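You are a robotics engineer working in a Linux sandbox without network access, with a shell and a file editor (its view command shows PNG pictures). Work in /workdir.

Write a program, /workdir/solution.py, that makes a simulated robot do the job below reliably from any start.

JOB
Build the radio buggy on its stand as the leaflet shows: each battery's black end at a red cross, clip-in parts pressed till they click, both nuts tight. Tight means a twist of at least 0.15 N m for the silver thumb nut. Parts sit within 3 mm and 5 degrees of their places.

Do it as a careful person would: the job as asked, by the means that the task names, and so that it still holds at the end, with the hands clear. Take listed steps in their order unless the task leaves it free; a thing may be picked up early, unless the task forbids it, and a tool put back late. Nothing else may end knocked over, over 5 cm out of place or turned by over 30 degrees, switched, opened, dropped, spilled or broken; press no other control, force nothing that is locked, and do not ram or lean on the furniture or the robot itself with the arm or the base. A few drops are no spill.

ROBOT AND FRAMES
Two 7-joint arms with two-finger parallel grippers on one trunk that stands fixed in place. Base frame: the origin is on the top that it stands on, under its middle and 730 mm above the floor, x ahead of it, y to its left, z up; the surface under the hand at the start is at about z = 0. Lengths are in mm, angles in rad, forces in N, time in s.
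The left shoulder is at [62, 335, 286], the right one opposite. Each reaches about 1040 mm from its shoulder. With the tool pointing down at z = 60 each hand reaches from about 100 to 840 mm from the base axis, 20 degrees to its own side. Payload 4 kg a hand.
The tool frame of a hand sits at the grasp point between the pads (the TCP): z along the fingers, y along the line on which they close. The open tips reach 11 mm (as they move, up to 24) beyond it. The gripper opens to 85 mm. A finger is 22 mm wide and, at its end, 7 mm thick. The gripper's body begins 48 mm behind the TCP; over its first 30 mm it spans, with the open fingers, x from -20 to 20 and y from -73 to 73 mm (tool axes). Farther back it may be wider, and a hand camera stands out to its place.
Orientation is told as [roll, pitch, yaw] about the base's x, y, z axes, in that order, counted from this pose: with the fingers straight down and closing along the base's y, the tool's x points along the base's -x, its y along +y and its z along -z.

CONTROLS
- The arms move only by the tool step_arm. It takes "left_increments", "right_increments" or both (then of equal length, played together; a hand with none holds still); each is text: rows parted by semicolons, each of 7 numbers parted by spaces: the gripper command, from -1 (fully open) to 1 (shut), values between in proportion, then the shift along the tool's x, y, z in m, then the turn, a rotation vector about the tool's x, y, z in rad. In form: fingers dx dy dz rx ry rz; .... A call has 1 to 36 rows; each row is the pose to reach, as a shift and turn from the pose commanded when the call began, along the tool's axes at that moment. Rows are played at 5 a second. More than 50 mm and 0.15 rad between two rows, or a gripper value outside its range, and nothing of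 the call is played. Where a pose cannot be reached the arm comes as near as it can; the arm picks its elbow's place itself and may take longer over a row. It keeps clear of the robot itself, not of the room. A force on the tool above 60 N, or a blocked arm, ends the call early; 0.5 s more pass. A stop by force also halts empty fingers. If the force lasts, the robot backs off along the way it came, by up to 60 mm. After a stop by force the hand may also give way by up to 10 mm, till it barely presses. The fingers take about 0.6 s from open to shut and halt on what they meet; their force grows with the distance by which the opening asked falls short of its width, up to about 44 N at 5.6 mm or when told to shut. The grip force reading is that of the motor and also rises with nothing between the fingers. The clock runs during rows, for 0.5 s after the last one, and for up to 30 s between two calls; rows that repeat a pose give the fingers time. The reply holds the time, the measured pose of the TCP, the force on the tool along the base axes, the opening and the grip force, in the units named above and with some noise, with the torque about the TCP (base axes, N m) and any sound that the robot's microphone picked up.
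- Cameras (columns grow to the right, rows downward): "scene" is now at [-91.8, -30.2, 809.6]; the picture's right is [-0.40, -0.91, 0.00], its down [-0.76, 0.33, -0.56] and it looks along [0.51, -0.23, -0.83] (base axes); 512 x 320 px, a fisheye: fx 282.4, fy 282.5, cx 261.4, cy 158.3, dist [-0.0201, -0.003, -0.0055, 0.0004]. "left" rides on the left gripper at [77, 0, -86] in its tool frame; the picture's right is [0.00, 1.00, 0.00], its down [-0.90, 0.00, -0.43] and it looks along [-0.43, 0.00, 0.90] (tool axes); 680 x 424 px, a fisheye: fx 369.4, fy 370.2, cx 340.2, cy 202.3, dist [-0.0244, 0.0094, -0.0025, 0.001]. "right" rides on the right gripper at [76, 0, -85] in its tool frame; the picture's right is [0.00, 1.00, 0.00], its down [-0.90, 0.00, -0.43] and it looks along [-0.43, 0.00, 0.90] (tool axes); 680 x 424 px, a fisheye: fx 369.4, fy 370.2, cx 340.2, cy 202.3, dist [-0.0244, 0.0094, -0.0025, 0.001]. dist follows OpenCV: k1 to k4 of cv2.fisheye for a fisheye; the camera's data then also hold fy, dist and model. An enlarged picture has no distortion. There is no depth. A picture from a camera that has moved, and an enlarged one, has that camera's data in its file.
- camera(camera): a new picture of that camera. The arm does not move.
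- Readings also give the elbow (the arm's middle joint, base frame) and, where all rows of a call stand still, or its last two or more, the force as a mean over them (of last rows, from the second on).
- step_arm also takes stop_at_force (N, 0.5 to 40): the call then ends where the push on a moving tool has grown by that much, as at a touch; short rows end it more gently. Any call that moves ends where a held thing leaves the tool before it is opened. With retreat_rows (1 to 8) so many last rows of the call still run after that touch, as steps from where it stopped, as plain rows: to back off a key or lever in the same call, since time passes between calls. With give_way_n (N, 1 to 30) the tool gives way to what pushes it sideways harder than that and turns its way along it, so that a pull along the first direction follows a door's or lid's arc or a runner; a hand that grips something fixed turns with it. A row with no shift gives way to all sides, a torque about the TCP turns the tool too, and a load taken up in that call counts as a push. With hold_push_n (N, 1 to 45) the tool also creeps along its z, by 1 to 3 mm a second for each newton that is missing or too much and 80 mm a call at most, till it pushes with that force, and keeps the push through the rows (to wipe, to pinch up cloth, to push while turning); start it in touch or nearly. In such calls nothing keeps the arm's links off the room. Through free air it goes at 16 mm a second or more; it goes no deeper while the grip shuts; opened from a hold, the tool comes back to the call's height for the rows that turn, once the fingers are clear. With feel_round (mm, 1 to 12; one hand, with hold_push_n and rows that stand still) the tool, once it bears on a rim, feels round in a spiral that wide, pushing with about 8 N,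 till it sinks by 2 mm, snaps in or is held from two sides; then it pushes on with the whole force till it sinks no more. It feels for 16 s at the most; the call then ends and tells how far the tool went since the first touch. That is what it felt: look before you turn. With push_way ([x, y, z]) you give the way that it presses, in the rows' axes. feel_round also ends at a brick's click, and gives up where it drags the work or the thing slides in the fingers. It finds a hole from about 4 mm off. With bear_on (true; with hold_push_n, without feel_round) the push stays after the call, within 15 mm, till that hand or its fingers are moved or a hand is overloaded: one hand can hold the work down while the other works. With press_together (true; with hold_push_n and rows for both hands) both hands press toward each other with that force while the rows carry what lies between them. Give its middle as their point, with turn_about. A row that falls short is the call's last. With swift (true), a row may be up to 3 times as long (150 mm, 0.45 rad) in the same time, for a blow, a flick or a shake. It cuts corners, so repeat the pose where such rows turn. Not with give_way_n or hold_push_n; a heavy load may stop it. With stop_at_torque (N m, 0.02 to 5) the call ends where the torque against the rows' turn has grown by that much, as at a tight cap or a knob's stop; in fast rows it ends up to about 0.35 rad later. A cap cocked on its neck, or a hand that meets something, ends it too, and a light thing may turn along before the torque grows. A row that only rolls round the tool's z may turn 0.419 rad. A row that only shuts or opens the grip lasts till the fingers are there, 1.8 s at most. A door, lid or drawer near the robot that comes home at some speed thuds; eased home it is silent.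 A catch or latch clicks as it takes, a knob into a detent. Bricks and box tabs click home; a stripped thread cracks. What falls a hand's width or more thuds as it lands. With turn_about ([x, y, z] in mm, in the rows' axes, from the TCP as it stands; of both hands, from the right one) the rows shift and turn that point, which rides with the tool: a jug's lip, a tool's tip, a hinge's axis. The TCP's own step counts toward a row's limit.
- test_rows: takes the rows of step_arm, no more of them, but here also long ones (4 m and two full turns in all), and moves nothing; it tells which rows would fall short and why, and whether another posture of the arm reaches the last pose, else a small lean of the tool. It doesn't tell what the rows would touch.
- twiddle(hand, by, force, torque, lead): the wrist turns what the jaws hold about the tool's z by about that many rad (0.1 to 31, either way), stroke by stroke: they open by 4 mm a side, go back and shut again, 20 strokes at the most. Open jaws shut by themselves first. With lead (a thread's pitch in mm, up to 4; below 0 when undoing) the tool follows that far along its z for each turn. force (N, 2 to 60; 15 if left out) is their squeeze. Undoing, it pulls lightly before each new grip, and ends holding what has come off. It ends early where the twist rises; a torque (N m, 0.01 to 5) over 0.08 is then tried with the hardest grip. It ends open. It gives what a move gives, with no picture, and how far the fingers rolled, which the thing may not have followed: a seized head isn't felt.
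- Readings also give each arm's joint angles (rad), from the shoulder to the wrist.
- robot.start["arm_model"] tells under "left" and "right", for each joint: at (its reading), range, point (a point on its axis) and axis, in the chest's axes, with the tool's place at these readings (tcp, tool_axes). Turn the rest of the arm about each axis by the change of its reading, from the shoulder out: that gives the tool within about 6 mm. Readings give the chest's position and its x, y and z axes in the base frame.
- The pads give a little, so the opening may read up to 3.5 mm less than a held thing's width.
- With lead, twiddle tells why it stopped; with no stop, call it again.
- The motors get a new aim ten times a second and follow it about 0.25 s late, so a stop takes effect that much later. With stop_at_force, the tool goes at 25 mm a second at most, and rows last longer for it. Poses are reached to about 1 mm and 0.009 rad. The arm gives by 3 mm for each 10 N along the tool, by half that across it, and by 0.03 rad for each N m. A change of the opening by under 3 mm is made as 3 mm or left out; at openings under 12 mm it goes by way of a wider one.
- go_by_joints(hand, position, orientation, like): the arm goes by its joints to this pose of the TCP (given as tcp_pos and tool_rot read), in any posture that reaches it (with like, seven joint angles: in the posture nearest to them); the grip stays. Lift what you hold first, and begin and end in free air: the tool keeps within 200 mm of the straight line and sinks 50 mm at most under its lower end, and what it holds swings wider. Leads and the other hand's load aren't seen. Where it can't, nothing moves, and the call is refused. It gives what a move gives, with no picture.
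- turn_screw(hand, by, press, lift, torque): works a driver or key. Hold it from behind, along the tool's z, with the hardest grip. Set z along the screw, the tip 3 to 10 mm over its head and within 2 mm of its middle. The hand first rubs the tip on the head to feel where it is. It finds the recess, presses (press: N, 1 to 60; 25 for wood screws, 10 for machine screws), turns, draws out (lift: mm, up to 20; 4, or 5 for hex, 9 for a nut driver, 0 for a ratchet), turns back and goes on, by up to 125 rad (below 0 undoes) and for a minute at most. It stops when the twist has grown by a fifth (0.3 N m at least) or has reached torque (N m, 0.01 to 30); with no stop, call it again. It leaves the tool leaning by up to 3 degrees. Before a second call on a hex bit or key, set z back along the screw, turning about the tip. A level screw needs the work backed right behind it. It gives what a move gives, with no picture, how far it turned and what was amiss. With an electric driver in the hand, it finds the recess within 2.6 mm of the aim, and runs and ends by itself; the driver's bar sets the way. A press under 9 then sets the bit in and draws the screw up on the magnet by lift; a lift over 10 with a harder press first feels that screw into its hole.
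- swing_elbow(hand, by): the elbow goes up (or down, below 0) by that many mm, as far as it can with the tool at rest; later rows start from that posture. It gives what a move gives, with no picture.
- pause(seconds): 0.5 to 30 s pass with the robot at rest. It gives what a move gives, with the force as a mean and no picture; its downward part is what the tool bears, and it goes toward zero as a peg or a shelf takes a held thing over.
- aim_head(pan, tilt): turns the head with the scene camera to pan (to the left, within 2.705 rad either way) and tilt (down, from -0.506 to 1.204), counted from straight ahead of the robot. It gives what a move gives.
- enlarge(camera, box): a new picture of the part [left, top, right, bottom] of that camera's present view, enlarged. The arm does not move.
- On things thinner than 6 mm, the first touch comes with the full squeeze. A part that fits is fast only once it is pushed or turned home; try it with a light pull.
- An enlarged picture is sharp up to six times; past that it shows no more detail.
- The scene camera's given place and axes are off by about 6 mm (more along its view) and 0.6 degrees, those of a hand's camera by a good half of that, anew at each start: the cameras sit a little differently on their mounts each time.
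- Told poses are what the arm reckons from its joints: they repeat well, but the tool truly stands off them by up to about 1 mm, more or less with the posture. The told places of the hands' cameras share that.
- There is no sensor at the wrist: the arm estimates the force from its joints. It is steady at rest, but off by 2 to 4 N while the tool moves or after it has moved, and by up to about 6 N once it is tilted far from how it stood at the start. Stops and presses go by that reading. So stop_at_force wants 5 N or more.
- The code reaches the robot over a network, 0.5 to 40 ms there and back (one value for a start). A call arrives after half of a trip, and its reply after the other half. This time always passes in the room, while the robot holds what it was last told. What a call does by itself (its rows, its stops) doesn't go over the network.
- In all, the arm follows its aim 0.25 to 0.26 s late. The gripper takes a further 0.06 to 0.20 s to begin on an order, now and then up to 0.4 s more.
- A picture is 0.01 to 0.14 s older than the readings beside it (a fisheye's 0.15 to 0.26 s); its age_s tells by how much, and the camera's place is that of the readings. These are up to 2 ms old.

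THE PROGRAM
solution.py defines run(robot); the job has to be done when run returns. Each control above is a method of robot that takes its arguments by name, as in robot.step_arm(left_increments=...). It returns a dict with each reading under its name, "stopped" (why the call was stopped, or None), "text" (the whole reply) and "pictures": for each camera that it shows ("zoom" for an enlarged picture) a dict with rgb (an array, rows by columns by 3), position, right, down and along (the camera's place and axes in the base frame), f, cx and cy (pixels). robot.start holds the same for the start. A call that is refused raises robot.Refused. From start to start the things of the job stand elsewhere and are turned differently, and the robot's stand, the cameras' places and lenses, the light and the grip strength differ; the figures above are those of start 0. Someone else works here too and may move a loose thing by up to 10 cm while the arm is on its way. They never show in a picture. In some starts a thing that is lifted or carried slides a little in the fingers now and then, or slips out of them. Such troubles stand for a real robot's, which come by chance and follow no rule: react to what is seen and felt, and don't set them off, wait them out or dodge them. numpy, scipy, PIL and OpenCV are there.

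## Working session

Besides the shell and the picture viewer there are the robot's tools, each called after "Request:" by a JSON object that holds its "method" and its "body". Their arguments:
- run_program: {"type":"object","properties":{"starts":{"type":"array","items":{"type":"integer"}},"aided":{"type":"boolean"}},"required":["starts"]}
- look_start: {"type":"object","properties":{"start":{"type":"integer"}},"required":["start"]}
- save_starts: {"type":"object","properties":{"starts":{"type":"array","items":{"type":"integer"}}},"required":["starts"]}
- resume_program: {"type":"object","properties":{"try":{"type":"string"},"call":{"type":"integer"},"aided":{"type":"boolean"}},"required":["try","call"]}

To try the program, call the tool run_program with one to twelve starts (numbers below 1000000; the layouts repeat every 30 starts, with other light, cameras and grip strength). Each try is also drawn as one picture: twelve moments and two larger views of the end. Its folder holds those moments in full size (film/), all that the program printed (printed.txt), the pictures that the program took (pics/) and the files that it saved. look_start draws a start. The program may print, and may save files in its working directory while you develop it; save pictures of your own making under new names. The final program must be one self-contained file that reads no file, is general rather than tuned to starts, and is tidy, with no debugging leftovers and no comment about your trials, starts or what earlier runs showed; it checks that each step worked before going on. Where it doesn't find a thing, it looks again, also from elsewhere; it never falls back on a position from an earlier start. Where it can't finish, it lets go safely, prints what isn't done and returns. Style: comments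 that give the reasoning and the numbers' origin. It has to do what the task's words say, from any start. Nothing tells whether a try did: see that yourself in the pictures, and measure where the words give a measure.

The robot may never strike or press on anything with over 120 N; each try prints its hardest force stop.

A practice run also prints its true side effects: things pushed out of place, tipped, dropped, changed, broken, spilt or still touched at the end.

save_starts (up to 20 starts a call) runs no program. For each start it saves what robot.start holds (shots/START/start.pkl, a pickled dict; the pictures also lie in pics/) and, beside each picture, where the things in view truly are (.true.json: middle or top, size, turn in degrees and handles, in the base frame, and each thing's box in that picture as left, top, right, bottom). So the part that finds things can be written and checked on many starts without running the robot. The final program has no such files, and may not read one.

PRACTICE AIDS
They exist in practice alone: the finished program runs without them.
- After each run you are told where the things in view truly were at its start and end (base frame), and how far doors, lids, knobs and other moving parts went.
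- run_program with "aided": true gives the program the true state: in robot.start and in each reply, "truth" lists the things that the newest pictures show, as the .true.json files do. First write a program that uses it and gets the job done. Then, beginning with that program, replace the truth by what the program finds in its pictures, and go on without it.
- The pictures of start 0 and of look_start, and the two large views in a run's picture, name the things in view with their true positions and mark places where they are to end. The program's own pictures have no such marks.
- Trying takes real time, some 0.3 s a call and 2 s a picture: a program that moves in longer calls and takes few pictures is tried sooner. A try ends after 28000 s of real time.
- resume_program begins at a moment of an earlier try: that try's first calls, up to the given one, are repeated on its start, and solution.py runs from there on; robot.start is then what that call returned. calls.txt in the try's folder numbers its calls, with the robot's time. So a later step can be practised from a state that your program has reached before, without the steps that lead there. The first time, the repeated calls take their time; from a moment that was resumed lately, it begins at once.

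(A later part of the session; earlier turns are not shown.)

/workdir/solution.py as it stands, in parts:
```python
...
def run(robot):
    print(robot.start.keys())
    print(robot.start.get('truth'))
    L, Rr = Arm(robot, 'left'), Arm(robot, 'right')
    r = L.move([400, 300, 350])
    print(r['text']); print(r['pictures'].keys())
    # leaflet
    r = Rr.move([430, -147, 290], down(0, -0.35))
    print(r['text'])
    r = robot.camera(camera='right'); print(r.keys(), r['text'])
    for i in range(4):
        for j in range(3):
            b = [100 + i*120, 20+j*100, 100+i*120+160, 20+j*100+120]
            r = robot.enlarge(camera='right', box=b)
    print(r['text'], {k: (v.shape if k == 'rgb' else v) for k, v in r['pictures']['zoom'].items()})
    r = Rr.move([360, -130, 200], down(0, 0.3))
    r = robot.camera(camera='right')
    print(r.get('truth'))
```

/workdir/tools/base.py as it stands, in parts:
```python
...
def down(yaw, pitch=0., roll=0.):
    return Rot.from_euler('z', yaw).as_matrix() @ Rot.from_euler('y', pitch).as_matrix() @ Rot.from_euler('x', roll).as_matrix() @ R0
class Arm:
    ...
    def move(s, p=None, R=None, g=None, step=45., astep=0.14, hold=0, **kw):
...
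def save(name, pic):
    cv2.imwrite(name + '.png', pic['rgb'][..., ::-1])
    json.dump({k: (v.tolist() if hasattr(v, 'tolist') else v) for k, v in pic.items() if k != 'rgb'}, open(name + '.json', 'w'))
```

View /workdir/view/a.png

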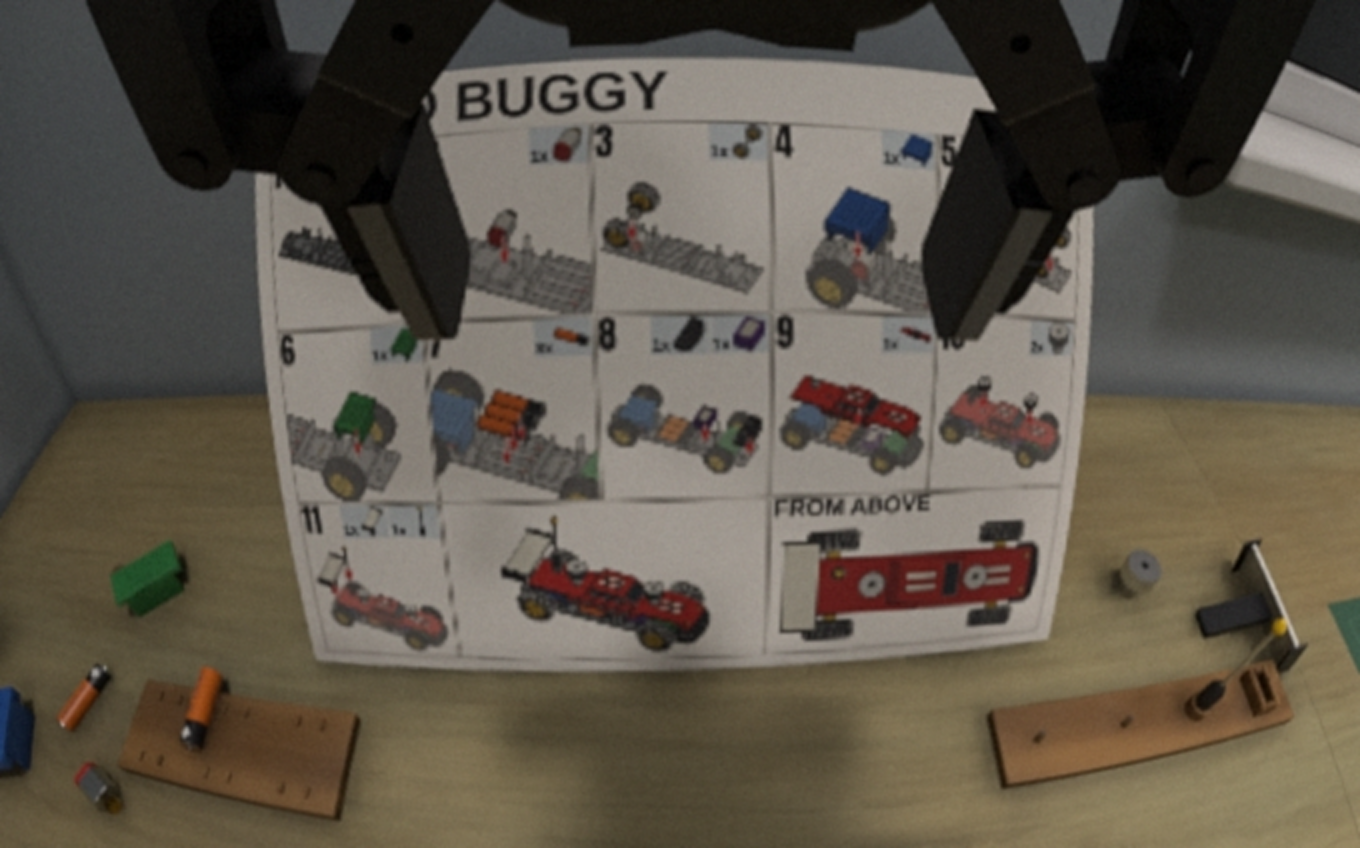

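View /workdir/view/b.png

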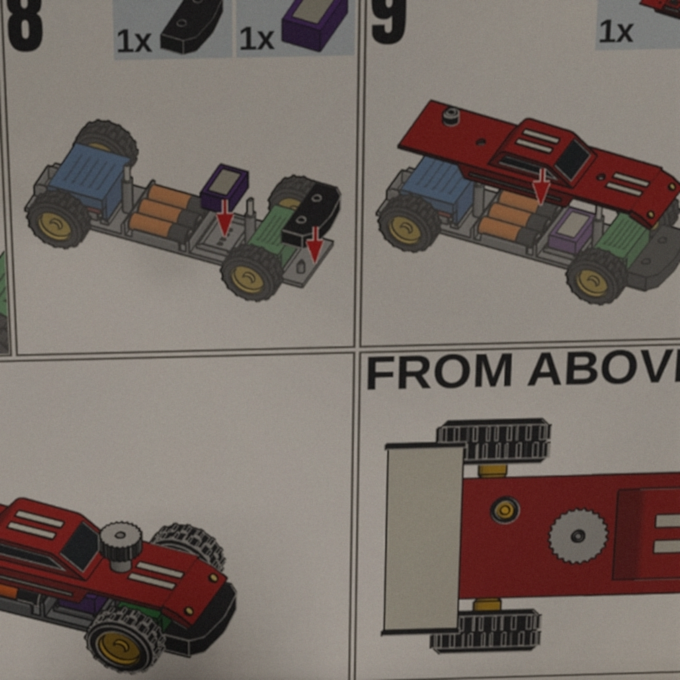

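```bash
cd /workdir; cat >> tools/base.py <<'E'
def project(pic, P):
    P = np.atleast_2d(np.array(P, float)) - pic['position']
    x, y, z = P @ pic['right'], P @ pic['down'], P @ pic['along']
    if pic.get('model') == 'fisheye':
        r = np.hypot(x, y) + 1e-12; th = np.arctan2(r, z); k = pic['dist']
        d = th * (1 + k[0]*th**2 + k[1]*th**4 + k[2]*th**6 + k[3]*th**8)
        return np.stack([pic['cx'] + pic['f']*d*x/r, pic['cy'] + pic['fy']*d*y/r], 1)
    return np.stack([pic['cx'] + pic['f']*x/z, pic['cy'] + pic['f']*y/z], 1)
def zoom_at(robot, cam, pic, P, hw, hh=None, name=None):
    u, v = project(pic, P)[0]; hh = hh or hw
    b = [int(max(0, u-hw)), int(max(0, v-hh)), int(min(680, u+hw)), int(min(424, v+hh))]
    r = robot.enlarge(camera=cam, box=b)
    if name: save(name, r['pictures']['zoom'])
    print(name, b, r['text'].replace('\n', ' '), r['pictures']['zoom']['rgb'].shape)
    return r['pictures']['zoom']
E
cat tools/base.py > solution.py; cat >> solution.py <<'E'
def run(robot):
    L, Rr = Arm(robot, 'left'), Arm(robot, 'right')
    r = L.move([400, 300, 350])
    r = Rr.move([430, -147, 320], down(0, -0.5), hold=2)
    pic = robot.camera(camera='right')['pictures']['right']
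    # leaflet coords: centre 604,-147,133
    a = np.radians(-88); ex = np.array([np.cos(a), np.sin(a), 0]); 
    up = np.array([np.cos(a+np.pi/2)*134, np.sin(a+np.pi/2)*134, 265]); up /= np.linalg.norm(up)
    c = np.array([575, -148, 133.])
    k = 0
    for v in (72, -14, -100):
        for u in (-160, -80, 0, 80, 160):
            k += 1
            zoom_at(robot, 'right', pic, c + ex*u + up*v, 62, name='leaf%02d' % k)
E
```

```text
(no output)
```

Request:
{"method": "run_program", "body": {"starts": [0]}}

```text
start 0: the program ran to its end; ended at 5 s after 18 calls; force stops 0; side effects: none; picture: runs/004_start0/film.png
truly, at the start (base frame, mm): geared rear axle middle [190.0, 74.0, 24.0], turned -95.0 degrees; plain front axle middle [224.0, 175.0, 24.0], turned -74.0 degrees; buggy body middle [208.0, -493.0, 16.0], turned 37.0 degrees; toy motor middle [392.0, 183.0, 8.0], turned -114.0 degrees; gearbox cover middle [401.0, 287.0, 14.0], turned 111.0 degrees; axle clamp middle [540.0, 205.0, 11.0], turned -139.0 degrees; orange battery middle [449.0, 225.0, 7.0], turned -21.0 degrees; orange battery middle [454.0, 120.0, 17.0], turned -178.0 degrees; orange battery middle [368.0, 13.0, 7.0], turned -48.0 degrees; radio receiver middle [221.0, -185.0, 9.0], turned 48.0 degrees; buggy bumper middle [382.0, -263.0, 7.0], turned 176.0 degrees; silver thumb nut middle [364.0, -358.0, 14.0], turned 43.0 degrees; silver thumb nut middle [545.0, -434.0, 14.0], turned -92.0 degrees; buggy aerial middle [450.0, -445.0, 58.0], turned -90.0 degrees; buggy wing middle [509.0, -514.0, 12.0], turned 87.0 degrees; buggy leaflet middle [604.0, -147.0, 133.0], turned -88.0 degrees
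truly, at the end (base frame, mm): geared rear axle middle [190.0, 74.0, 24.0], turned -95.0 degrees; plain front axle middle [224.0, 175.0, 24.0], turned -74.0 degrees; buggy body middle [208.0, -493.0, 16.0], turned 37.0 degrees; toy motor middle [392.0, 183.0, 8.0], turned -114.0 degrees; gearbox cover middle [401.0, 287.0, 14.0], turned 111.0 degrees; axle clamp middle [540.0, 205.0, 11.0], turned -139.0 degrees; orange battery middle [449.0, 225.0, 7.0], turned -21.0 degrees; orange battery middle [454.0, 120.0, 17.0], turned -178.0 degrees; orange battery middle [368.0, 13.0, 7.0], turned -48.0 degrees; radio receiver middle [221.0, -185.0, 9.0], turned 48.0 degrees; buggy bumper middle [382.0, -263.0, 7.0], turned 176.0 degrees; silver thumb nut middle [364.0, -358.0, 14.0], turned 43.0 degrees; silver thumb nut middle [545.0, -434.0, 14.0], turned -92.0 degrees; buggy aerial middle [450.0, -445.0, 58.0], turned -90.0 degrees; buggy wing middle [509.0, -514.0, 12.0], turned 87.0 degrees; buggy leaflet middle [604.0, -147.0, 133.0], turned -88.0 degrees
leaf01 [446, 177, 570, 301] 4.07 times; it has an f, cx and cy of its own (680, 680, 3)
leaf02 [365, 181, 489, 305] 4.93 times; it has an f, cx and cy of its own (680, 680, 3)
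leaf03 [276, 183, 400, 307] 5.27 times; it has an f, cx and cy of its own (680, 680, 3)
leaf04 [188, 184, 312, 308] 4.88 times; it has an f, cx and cy of its own (680, 680, 3)
leaf05 [111, 183, 235, 307] 4.04 times; it has an f, cx and cy of its own (680, 680, 3)
leaf06 [438, 89, 562, 213] 4.10 times; it has an f, cx and cy of its own (680, 680, 3)
leaf07 [360, 88, 484, 212] 4.92 times; it has an f, cx and cy of its own (680, 680, 3)
leaf08 [275, 89, 399, 213] 5.24 times; it has an f, cx and cy of its own (680, 680, 3)
leaf09 [190, 92, 314, 216] 4.88 times; it has an f, cx and cy of its own (680, 680, 3)
leaf10 [115, 96, 239, 220] 4.09 times; it has an f, cx and cy of its own (680, 680, 3)
leaf11 [426, 11, 550, 135] 3.78 times; it has an f, cx and cy of its own (680, 680, 3)
leaf12 [353, 8, 477, 132] 4.32 times; it has an f, cx and cy of its own (680, 680, 3)
leaf13 [274, 8, 398, 132] 4.62 times; it has an f, cx and cy of its own (680, 680, 3)
leaf14 [195, 12, 319, 136] 4.32 times; it has an f, cx and cy of its own (680, 680, 3)
leaf15 [125, 20, 249, 144] 3.77 times; it has an f, cx and cy of its own (680, 680, 3)
```

```bash
cd /workdir; ls runs/004_start0 | head -20; python3 - <<'E'
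import cv2, numpy as np
ims=[cv2.imread('runs/004_start0/leaf%02d.png'%k)[::-1,::-1] for k in range(1,16)]
ims=[np.clip(i*1.6,0,255).astype('uint8') for i in ims]
cv2.imwrite('view/a.png',np.vstack([np.hstack(ims[0:3]),np.hstack(ims[3:6])]))
cv2.imwrite('view/b.png',np.vstack([np.hstack(ims[6:9]),np.hstack(ims[9:12])]))
cv2.imwrite('view/c.png',np.hstack(ims[12:15]))
E
```

```text
calls.txt
film
film.png
leaf01.json
leaf01.png
leaf02.json
leaf02.png
leaf03.json
leaf03.png
leaf04.json
leaf04.png
leaf05.json
leaf05.png
leaf06.json
leaf06.png
leaf07.json
leaf07.png
leaf08.json
leaf08.png
leaf09.json
```

View /workdir/view/a.png

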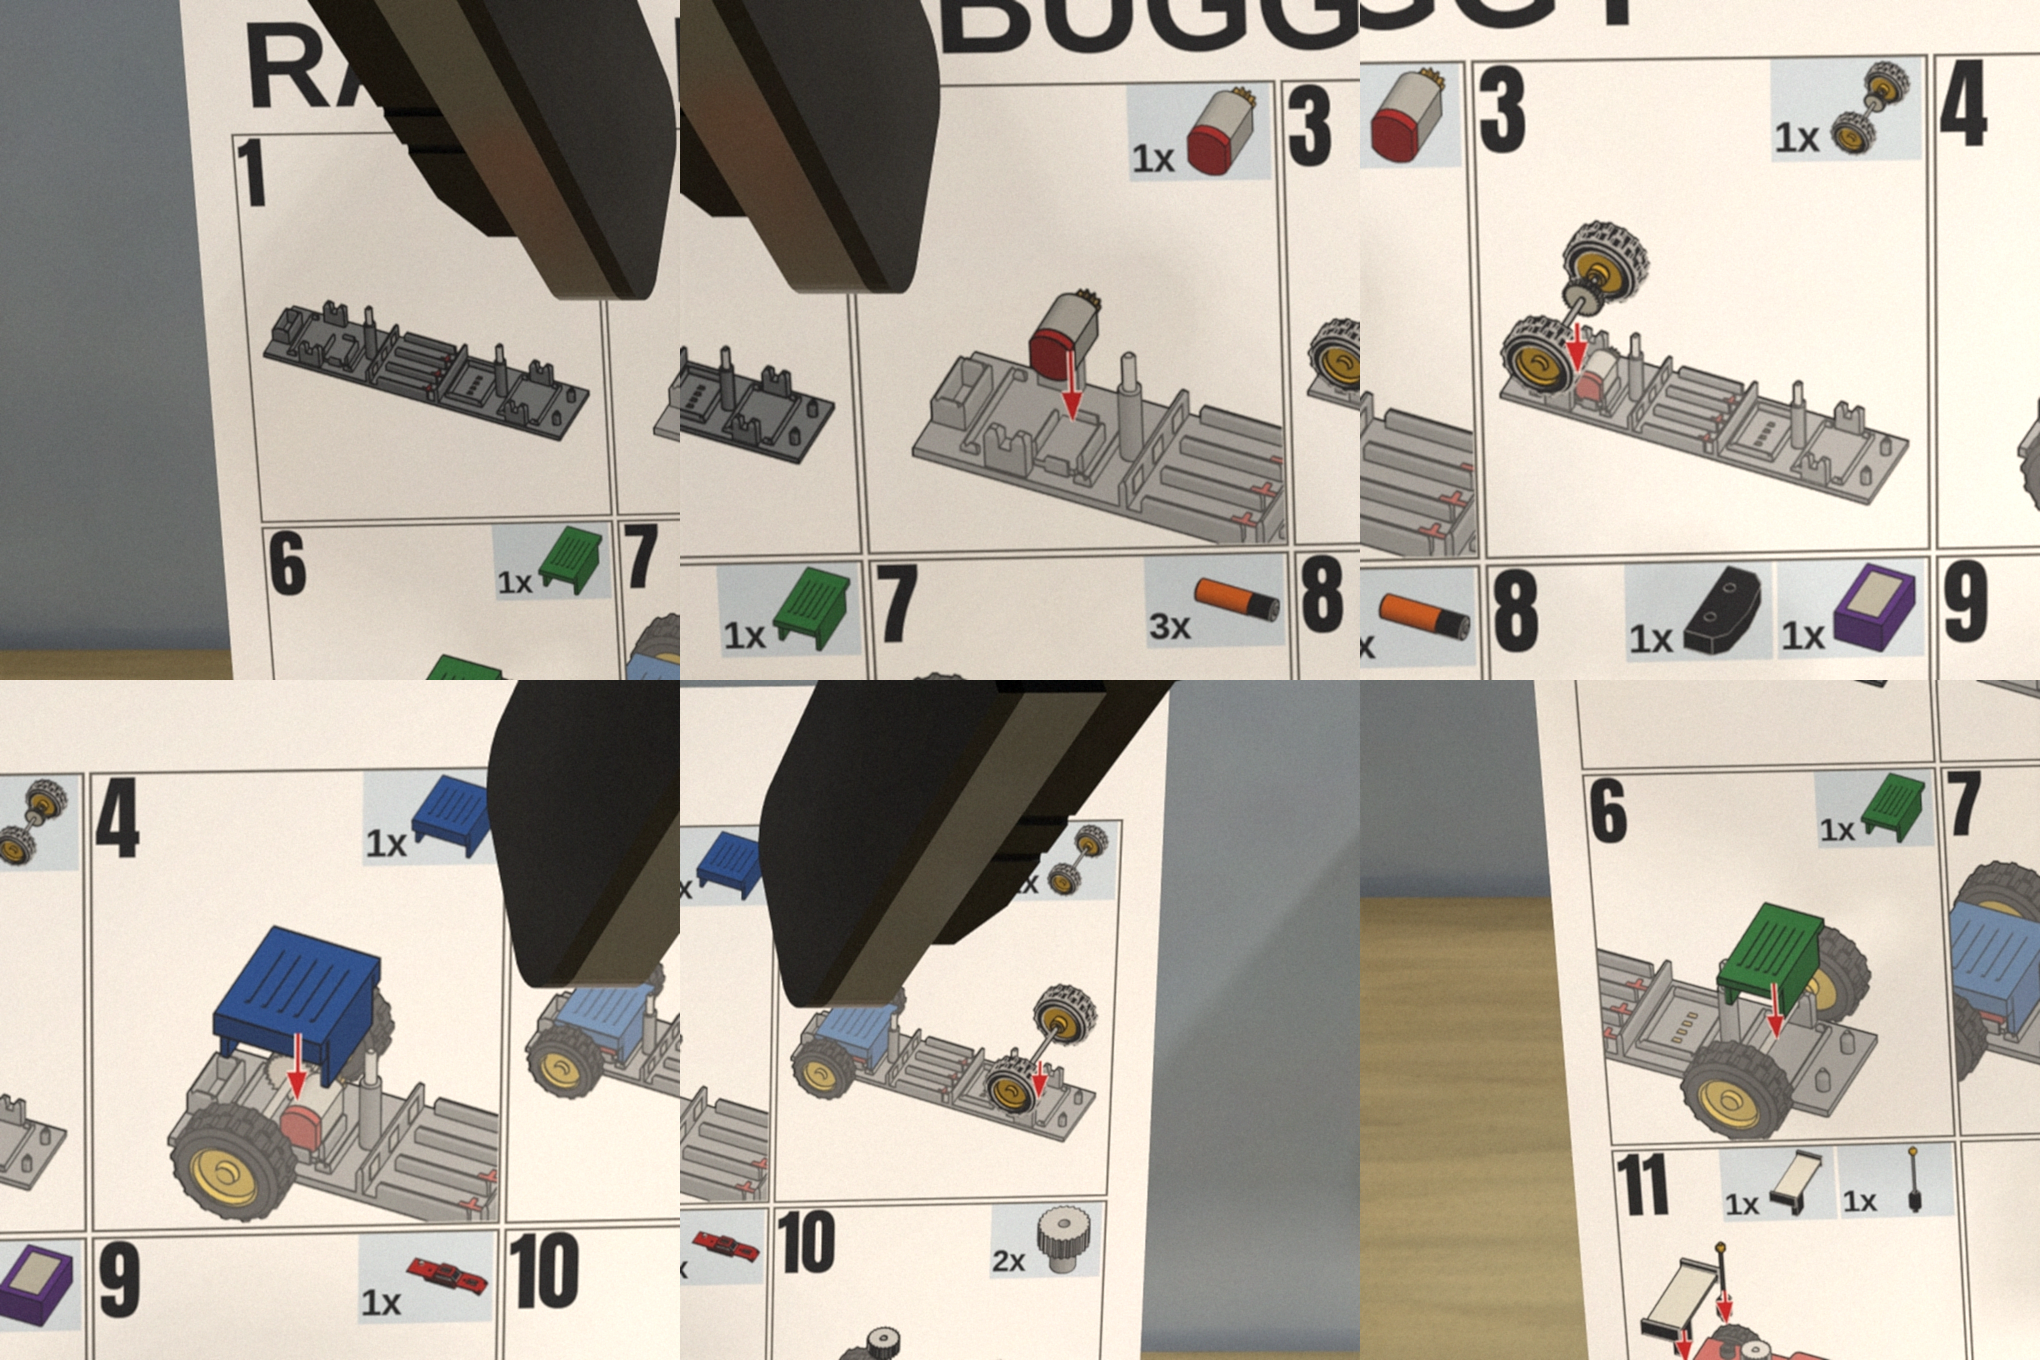

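View /workdir/view/b.png

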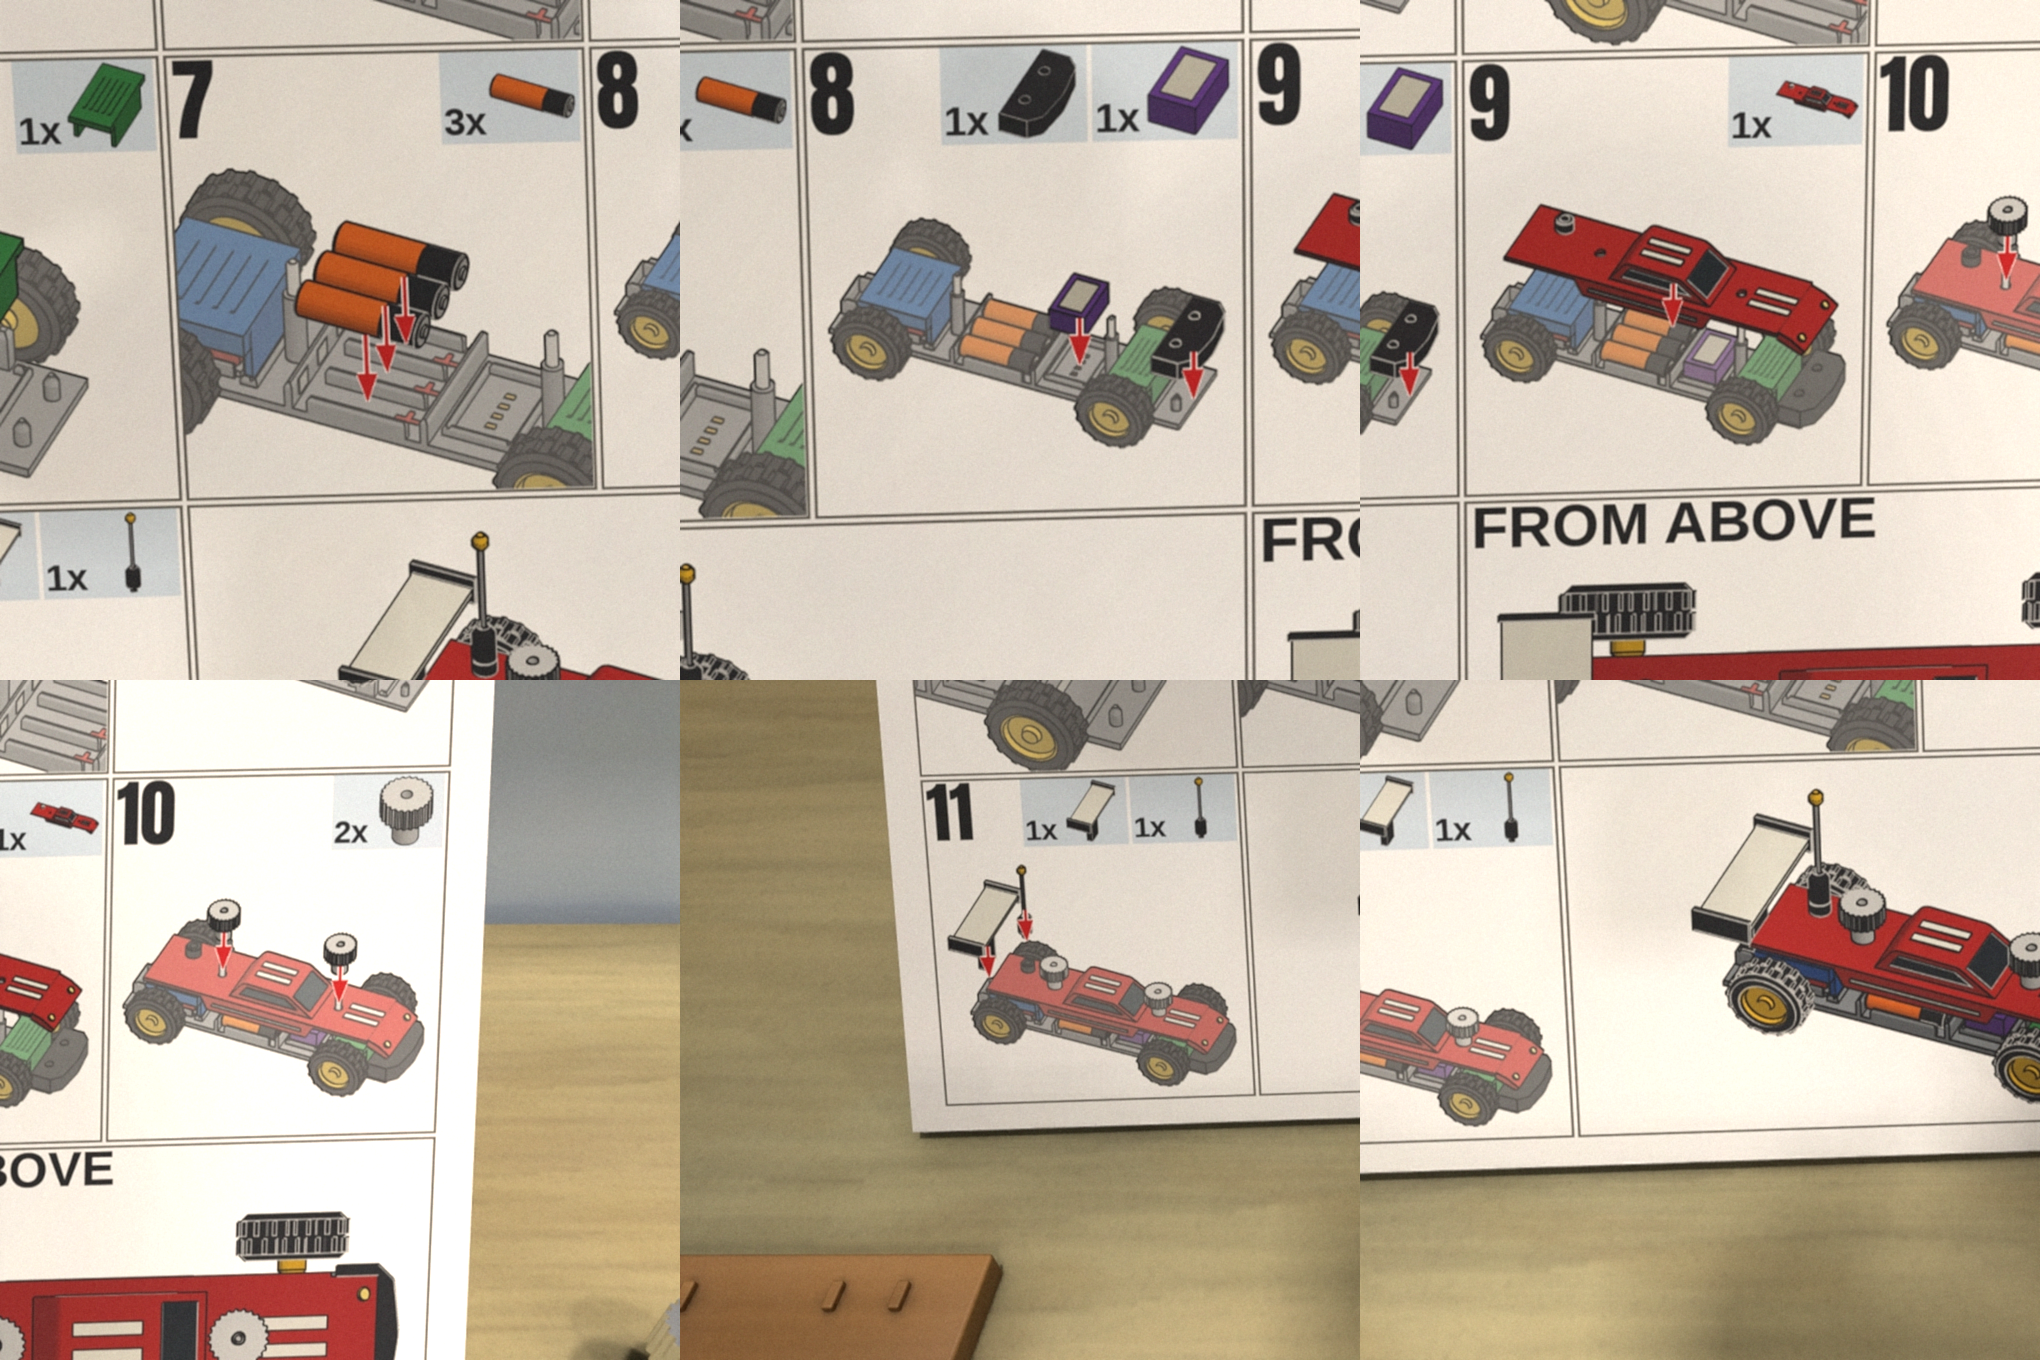

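View /workdir/view/c.png

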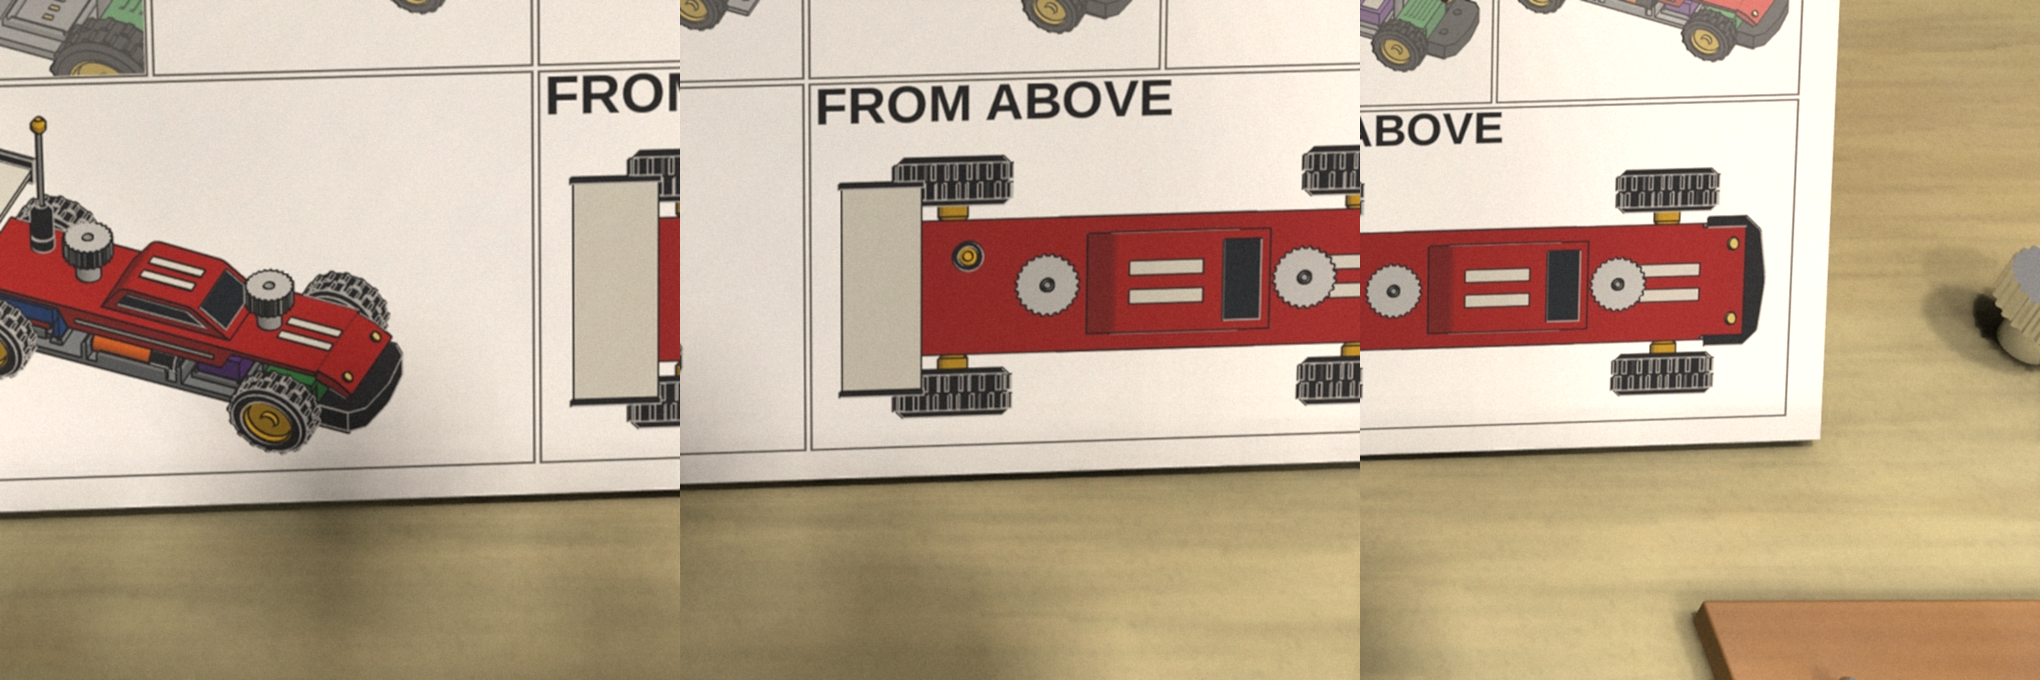

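```bash
cd /workdir
python3 - <<'E'
import json,glob,collections
D=collections.defaultdict(list)
for s in range(10):
    seen=set()
    for f in glob.glob(f'shots/{s}/pics/*.true.json'):
        for t in json.load(open(f))['things']:
            k=(t['name'],tuple(t['centre']))
            if k in seen: continue
            seen.add(k); D[t['name']].append((s,t))
for n,l in D.items():
    print(n,l[0][1]['size'])
    print('   '+' | '.join('%d:(%d,%d,%d) y%d t%d'%(s,*t['centre'],t['yaw'],t['tilt']) for s,t in l))
E
```

```text
geared rear axle [48.0, 108.0, 48.0]
   0:(190,74,24) y-95 t23 | 1:(198,87,24) y-101 t23 | 2:(235,72,24) y-92 t23 | 3:(175,179,24) y-58 t23 | 4:(281,66,24) y-84 t23 | 5:(188,-18,24) y-84 t23 | 6:(141,-23,24) y-124 t23 | 7:(170,139,24) y-100 t23 | 8:(198,203,24) y-111 t23 | 9:(249,281,24) y-106 t23
plain front axle [48.0, 108.0, 48.0]
   0:(224,175,24) y-74 t8 | 1:(281,329,24) y-82 t8 | 2:(279,155,24) y-89 t8 | 3:(287,374,24) y-89 t8 | 4:(322,186,24) y-109 t8 | 5:(255,147,24) y-88 t8 | 6:(235,191,24) y-114 t8 | 7:(279,352,24) y-93 t8 | 8:(295,363,24) y-95 t8 | 9:(264,391,24) y-114 t8
buggy body [220.0, 56.0, 33.0]
   0:(208,-493,16) y37 t0 | 1:(202,-174,16) y-75 t0 | 2:(179,-165,16) y-89 t0 | 3:(251,-243,16) y26 t0 | 4:(199,-442,16) y4 t0 | 5:(179,-525,16) y-119 t0 | 6:(123,-520,16) y121 t0 | 7:(175,-190,16) y24 t0 | 8:(67,-144,16) y156 t0 | 9:(138,-139,16) y105 t0
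toy motor [15.0, 34.0, 20.0]
   0:(392,183,8) y-114 t90 | 1:(236,431,8) y20 t90 | 2:(97,-107,8) y20 t90 | 3:(287,290,8) y-71 t90 | 4:(174,-19,8) y22 t90 | 5:(408,324,8) y-104 t90 | 6:(286,290,8) y129 t90 | 7:(343,565,8) y-107 t90 | 8:(216,-3,8) y96 t90 | 9:(385,440,8) y116 t90
gearbox cover [46.0, 54.0, 29.0]
   0:(401,287,14) y111 t0 | 1:(504,425,14) y-129 t0 | 2:(178,253,14) y155 t0 | 3:(130,425,14) y117 t0 | 4:(135,120,14) y-31 t0 | 5:(300,261,14) y107 t0 | 6:(343,155,14) y-167 t0 | 7:(424,72,14) y174 t0 | 8:(528,285,14) y-17 t0 | 9:(367,532,14) y-165 t0
axle clamp [28.0, 54.0, 23.0]
   0:(540,205,11) y-139 t0 | 1:(366,420,11) y-1 t0 | 2:(525,252,11) y-174 t0 | 3:(345,448,11) y-95 t0 | 4:(403,-55,11) y172 t0 | 5:(79,182,11) y-74 t0 | 6:(402,-40,11) y112 t0 | 7:(352,447,11) y106 t0 | 8:(290,475,11) y-102 t0 | 9:(444,123,11) y-14 t0
orange battery [50.0, 14.0, 14.0]
   0:(449,225,7) y-21 t0 | 0:(454,120,17) y-178 t0 | 0:(368,13,7) y-48 t40 | 1:(420,295,19) y56 t7 | 1:(539,218,7) y101 t0 | 1:(451,178,17) y30 t1 | 2:(327,257,7) y-62 t0 | 2:(338,57,7) y-23 t0 | 2:(417,49,18) y-156 t9 | 3:(526,398,7) y42 t0 | 3:(619,310,7) y34 t0 | 3:(415,272,17) y175 t0 | 4:(464,231,7) y95 t0 | 4:(556,154,7) y154 t0 | 4:(423,100,17) y-176 t23 | 5:(393,249,7) y113 t0 | 5:(302,66,7) y129 t0 | 5:(429,119,17) y164 t0 | 6:(364,24,7) y116 t0 | 6:(561,139,7) y-156 t0 | 6:(440,92,17) y-22 t17 | 7:(545,430,7) y-160 t0 | 7:(349,392,7) y-130 t168 | 7:(354,253,7) y-75 t0 | 8:(617,249,7) y-180 t0 | 8:(401,194,7) y172 t136 | 8:(392,167,7) y-34 t0 | 9:(496,401,7) y120 t107 | 9:(429,273,17) y-5 t0 | 9:(378,200,7) y128 t0
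radio receiver [24.0, 36.0, 17.0]
   0:(221,-185,9) y48 t0 | 1:(237,-345,9) y-63 t0 | 2:(421,-74,9) y-161 t0 | 3:(513,-261,9) y8 t0 | 4:(195,-145,9) y139 t0 | 5:(347,-507,9) y-43 t0 | 6:(524,-442,9) y-37 t0 | 7:(209,32,9) y-156 t0 | 8:(280,-223,9) y-78 t0 | 9:(390,-158,9) y148 t0
buggy bumper [28.0, 62.0, 14.0]
   0:(382,-263,7) y176 t0 | 1:(310,-374,7) y-10 t0 | 2:(251,-339,7) y-81 t0 | 3:(136,-26,7) y-149 t0 | 4:(594,-553,7) y-87 t0 | 5:(315,-384,7) y-162 t0 | 6:(476,-239,7) y33 t0 | 7:(359,-333,7) y12 t0 | 8:(586,-268,7) y23 t0 | 9:(413,-25,7) y118 t0
silver thumb nut [26.0, 26.0, 28.0]
   0:(364,-358,14) y43 t0 | 0:(545,-434,14) y-92 t0 | 1:(454,-123,14) y90 t0 | 1:(300,-291,14) y162 t0 | 2:(384,-312,14) y-138 t0 | 2:(327,-349,14) y160 t0 | 3:(385,-81,14) y60 t0 | 3:(488,-121,14) y-131 t0 | 4:(417,-144,14) y-115 t0 | 4:(341,-386,14) y-104 t0 | 5:(389,-190,14) y27 t0 | 5:(559,-407,14) y-75 t0 | 6:(213,-230,14) y170 t0 | 6:(383,-265,14) y120 t0 | 7:(481,-109,14) y-65 t0 | 7:(571,-241,14) y176 t0 | 8:(252,-107,14) y-105 t0 | 8:(398,-106,14) y-117 t0 | 9:(530,-171,14) y-162 t0 | 9:(280,-185,14) y-106 t0
buggy aerial [12.0, 12.0, 91.0]
   0:(450,-445,58) y-90 t0 | 1:(450,-295,58) y-90 t0 | 2:(450,-445,58) y-90 t0 | 3:(450,-245,58) y-90 t0 | 4:(450,-445,58) y-90 t0 | 5:(450,-445,58) y-90 t0 | 6:(450,-445,58) y-90 t0 | 7:(450,-245,58) y-90 t0 | 8:(450,-245,58) y-90 t0 | 9:(450,-245,58) y-90 t0
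buggy wing [34.0, 89.0, 66.0]
   0:(509,-514,12) y87 t75 | 1:(525,-399,12) y-47 t75 | 2:(431,-571,12) y105 t75 | 3:(443,-353,16) y-112 t67 | 4:(580,-573,18) y-71 t92 | 5:(476,-588,12) y-140 t75 | 6:(315,-592,12) y-156 t75 | 7:(543,-335,12) y-3 t75 | 8:(387,-346,12) y119 t75 | 9:(486,-353,16) y-60 t67
buggy leaflet [420.0, 193.0, 265.0]
   0:(604,-147,133) y-88 t0 | 1:(614,-45,133) y-91 t0 | 2:(588,-45,133) y-91 t0 | 3:(624,58,133) y-90 t0 | 5:(606,-118,133) y-92 t0 | 6:(614,-150,133) y-90 t0 | 8:(614,4,133) y-93 t0
buggy chassis [236.0, 56.0, 52.0]
   4:(310,-150,54) y-90 t0 | 7:(310,50,54) y-90 t0 | 9:(310,50,54) y-90 t0
```

```bash
cd /workdir; cat >> tools/base.py <<'E'
CAM_P = np.array([76.5, 0, -85.5]); CAM_A = np.array([-0.4291, 0, 0.9033])
def view_pose(P, yaw, tilt, d):
    R = down(yaw, 0.4435 - tilt)
    return np.array(P, float) - R @ (CAM_P + CAM_A * d), R
def goto(arm, p, yaw, pitch, **kw):
    """turn through yaw without wrapping"""
    y0 = getattr(arm, 'yaw', 0.); n = int(np.ceil(abs(yaw - y0) / 1.5))
    p0 = arm.p.copy(); pit0 = getattr(arm, 'pitch', 0.)
    for k in range(1, n):
        arm.move(p0 + (p - p0) * k / n, down(y0 + (yaw - y0) * k / n, pit0 + (pitch - pit0) * k / n))
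    arm.yaw, arm.pitch = yaw, pitch
    return arm.move(p, down(yaw, pitch), **kw)
def view(robot, arm, P, yaw, tilt, d, hw, name, safe=None, plain=False):
    p, R = view_pose(P, yaw, tilt, d)
    if safe: 
        arm.move([arm.p[0], arm.p[1], max(safe, arm.p[2])])
        goto(arm, np.array([p[0], p[1], max(safe, p[2])]), yaw, 0.4435 - tilt)
    r = goto(arm, p, yaw, 0.4435 - tilt, hold=4)
    e = np.array(r[arm.n + '_tcp_pos']) - p
    if np.linalg.norm(e) > 3: print('short', name, e, r['text'])
    pic = dict(position=p + R @ CAM_P, along=R @ CAM_A, right=R[:, 1], down=np.cross(R @ CAM_A, R[:, 1]), f=369.4, cx=340., cy=202.)
    if plain:
        save(name + 'p', robot.camera(camera=arm.n)['pictures'][arm.n])
    u, v = 340, 202
    z = robot.enlarge(camera=arm.n, box=[u - hw, v - hw, u + hw, v + hw])['pictures']['zoom']
    z['tcp'] = r[arm.n + '_tcp_pos']; z['rot'] = r[arm.n + '_tool_rot']; z['arm'] = arm.n
    save(name, z)
E
cat tools/base.py > solution.py; cat >> solution.py <<'E'
def run(robot):
    L, Rr = Arm(robot, 'left'), Arm(robot, 'right')
    r = L.move([430, 300, 350])
    Rr.move([330, -150, 268])
    for j, (yaw, tilt) in enumerate([(0, 0), (0, 0.95), (0.9, 0.8), (-1.57, 0.8), (-1.57, 0), (-3.14, 0.5)]):
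        for i, y in enumerate((-70, -150, -230)):
            view(robot, Rr, [310, y, 45], yaw, tilt, 200, 100, 'ch%d%d' % (j, i), plain=(i == 1), safe=200 if i == 0 else None)
E
```

```text
(no output)
```

Request:
{"method": "run_program", "body": {"starts": [0]}}

```text
start 0: the program ran to its end; ended at 57 s after 58 calls; force stops 0; side effects: none; picture: runs/005_start0/film.png
truly, at the start (base frame, mm): geared rear axle middle [190.0, 74.0, 24.0], turned -95.0 degrees; plain front axle middle [224.0, 175.0, 24.0], turned -74.0 degrees; buggy body middle [208.0, -493.0, 16.0], turned 37.0 degrees; toy motor middle [392.0, 183.0, 8.0], turned -114.0 degrees; gearbox cover middle [401.0, 287.0, 14.0], turned 111.0 degrees; axle clamp middle [540.0, 205.0, 11.0], turned -139.0 degrees; orange battery middle [449.0, 225.0, 7.0], turned -21.0 degrees; orange battery middle [454.0, 120.0, 17.0], turned -178.0 degrees; orange battery middle [368.0, 13.0, 7.0], turned -48.0 degrees; radio receiver middle [221.0, -185.0, 9.0], turned 48.0 degrees; buggy bumper middle [382.0, -263.0, 7.0], turned 176.0 degrees; silver thumb nut middle [364.0, -358.0, 14.0], turned 43.0 degrees; silver thumb nut middle [545.0, -434.0, 14.0], turned -92.0 degrees; buggy aerial middle [450.0, -445.0, 58.0], turned -90.0 degrees; buggy wing middle [509.0, -514.0, 12.0], turned 87.0 degrees; buggy leaflet middle [604.0, -147.0, 133.0], turned -88.0 degrees
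truly, at the end (base frame, mm): geared rear axle middle [190.0, 74.0, 24.0], turned -95.0 degrees; plain front axle middle [224.0, 175.0, 24.0], turned -74.0 degrees; buggy body middle [208.0, -493.0, 16.0], turned 37.0 degrees; toy motor middle [392.0, 183.0, 8.0], turned -114.0 degrees; gearbox cover middle [401.0, 287.0, 14.0], turned 111.0 degrees; axle clamp middle [540.0, 205.0, 11.0], turned -139.0 degrees; orange battery middle [449.0, 225.0, 7.0], turned -21.0 degrees; orange battery middle [454.0, 120.0, 17.0], turned -178.0 degrees; orange battery middle [368.0, 13.0, 7.0], turned -48.0 degrees; radio receiver middle [221.0, -185.0, 9.0], turned 48.0 degrees; buggy bumper middle [382.0, -263.0, 7.0], turned 176.0 degrees; silver thumb nut middle [364.0, -358.0, 14.0], turned 43.0 degrees; silver thumb nut middle [545.0, -434.0, 14.0], turned -92.0 degrees; buggy aerial middle [450.0, -445.0, 58.0], turned -90.0 degrees; buggy wing middle [509.0, -514.0, 12.0], turned 87.0 degrees; buggy chassis middle [310.0, -150.0, 54.0], turned -90.0 degrees
nt angles: [-0.086, 0.152, -0.197, 1.557, 0.031, 1.436, 3.026]
left_elbow: [121.8, 340.7, 701.9]
right_tcp_pos: [325.3, 53.7, 140.1]
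right_tool_rot: [0.005, -0.058, 3.142]
right_ft_force: [0.4, -0.5, 0.1]
right_mean force: [0.54, -0.51, -0.26]
right_wrist_torque: [0.03, 0.07, 0.07]
right_finger_gap: 85.2
right_gripper_force: 0.0
right_joint angles: [0.696, 0.607, -0.368, 1.639, 0.195, 0.97, -1.121]
right_elbow: [247.0, -180.9, 631.9]
right joints allow a turn about the tool's z of: [2.967, -4.887]
chest position: [0.2, 0.1, 285.8]
chest axes: [[1.0, 0.0, 0.0], [0.0, 1.0, 0.0], [0.0, 0.0, 1.0]]
head pan, tilt: [-0.417, 0.974]
short ch51 [  1.02121063 123.47662175   0.81814674] time_s: 54.8
left_tcp_pos: [430.5, 299.3, 350.3]
left_tool_rot: [0.0, 0.0, 0.002]
left_ft_force: [-0.4, 0.3, -1.2]
left_mean force: [-0.41, 0.29, -1.3]
left_wrist_torque: [-0.05, -0.12, 0.05]
left_finger_gap: 85.2
left_gripper_force: 0.1
left_joint angles: [-0.086, 0.152, -0.197, 1.557, 0.031, 1.436, 3.026]
left_elbow: [121.8, 340.7, 701.9]
right_tcp_pos: [325.7, -26.5, 140.3]
right_tool_rot: [0.005, -0.058, 3.142]
right_ft_force: [0.9, -1.0, 0.5]
right_mean force: [0.83, -1.03, 0.24]
right_wrist_torque: [-0.04, 0.24, -0.01]
right_finger_gap: 85.2
right_gripper_force: 0.1
right_joint angles: [0.55, 0.492, -0.377, 1.852, 0.173, 0.876, -1.004]
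right_elbow: [231.1, -231.9, 658.1]
right joints allow a turn about the tool's z of: [3.316, -5.061]
chest position: [0.2, 0.1, 285.8]
chest axes: [[1.0, 0.0, 0.0], [0.0, 1.0, 0.0], [0.0, 0.0, 1.0]]
head pan, tilt: [-0.417, 0.974]
short ch52 [  0.72121063 123.77662175   0.91814674] time_s: 56.7
left_tcp_pos: [430.5, 299.5, 350.3]
left_tool_rot: [0.0, 0.0, 0.002]
left_ft_force: [-0.2, 0.4, -1.3]
left_mean force: [-0.24, 0.37, -1.35]
left_wrist_torque: [-0.05, -0.1, 0.04]
left_finger_gap: 85.2
left_gripper_force: 0.0
left_joint angles: [-0.087, 0.152, -0.197, 1.557, 0.031, 1.436, 3.026]
left_elbow: [121.8, 340.7, 701.9]
right_tcp_pos: [325.4, -106.2, 140.4]
right_tool_rot: [0.005, -0.058, 3.142]
right_ft_force: [0.3, -1.4, 0.2]
right_mean force: [0.35, -1.41, -0.21]
right_wrist_torque: [0.19, 0.08, -0.01]
right_finger_gap: 85.2
right_gripper_force: 0.0
right_joint angles: [0.353, 0.396, -0.41, 2.023, 0.164, 0.806, -0.857]
right_elbow: [211.9, -279.8, 675.0]
right joints allow a turn about the tool's z of: [3.665, -5.061]
chest position: [0.2, 0.1, 285.8]
chest axes: [[1.0, 0.0, 0.0], [0.0, 1.0, 0.0], [0.0, 0.0, 1.0]]
head pan, tilt: [-0.417, 0.974]
```

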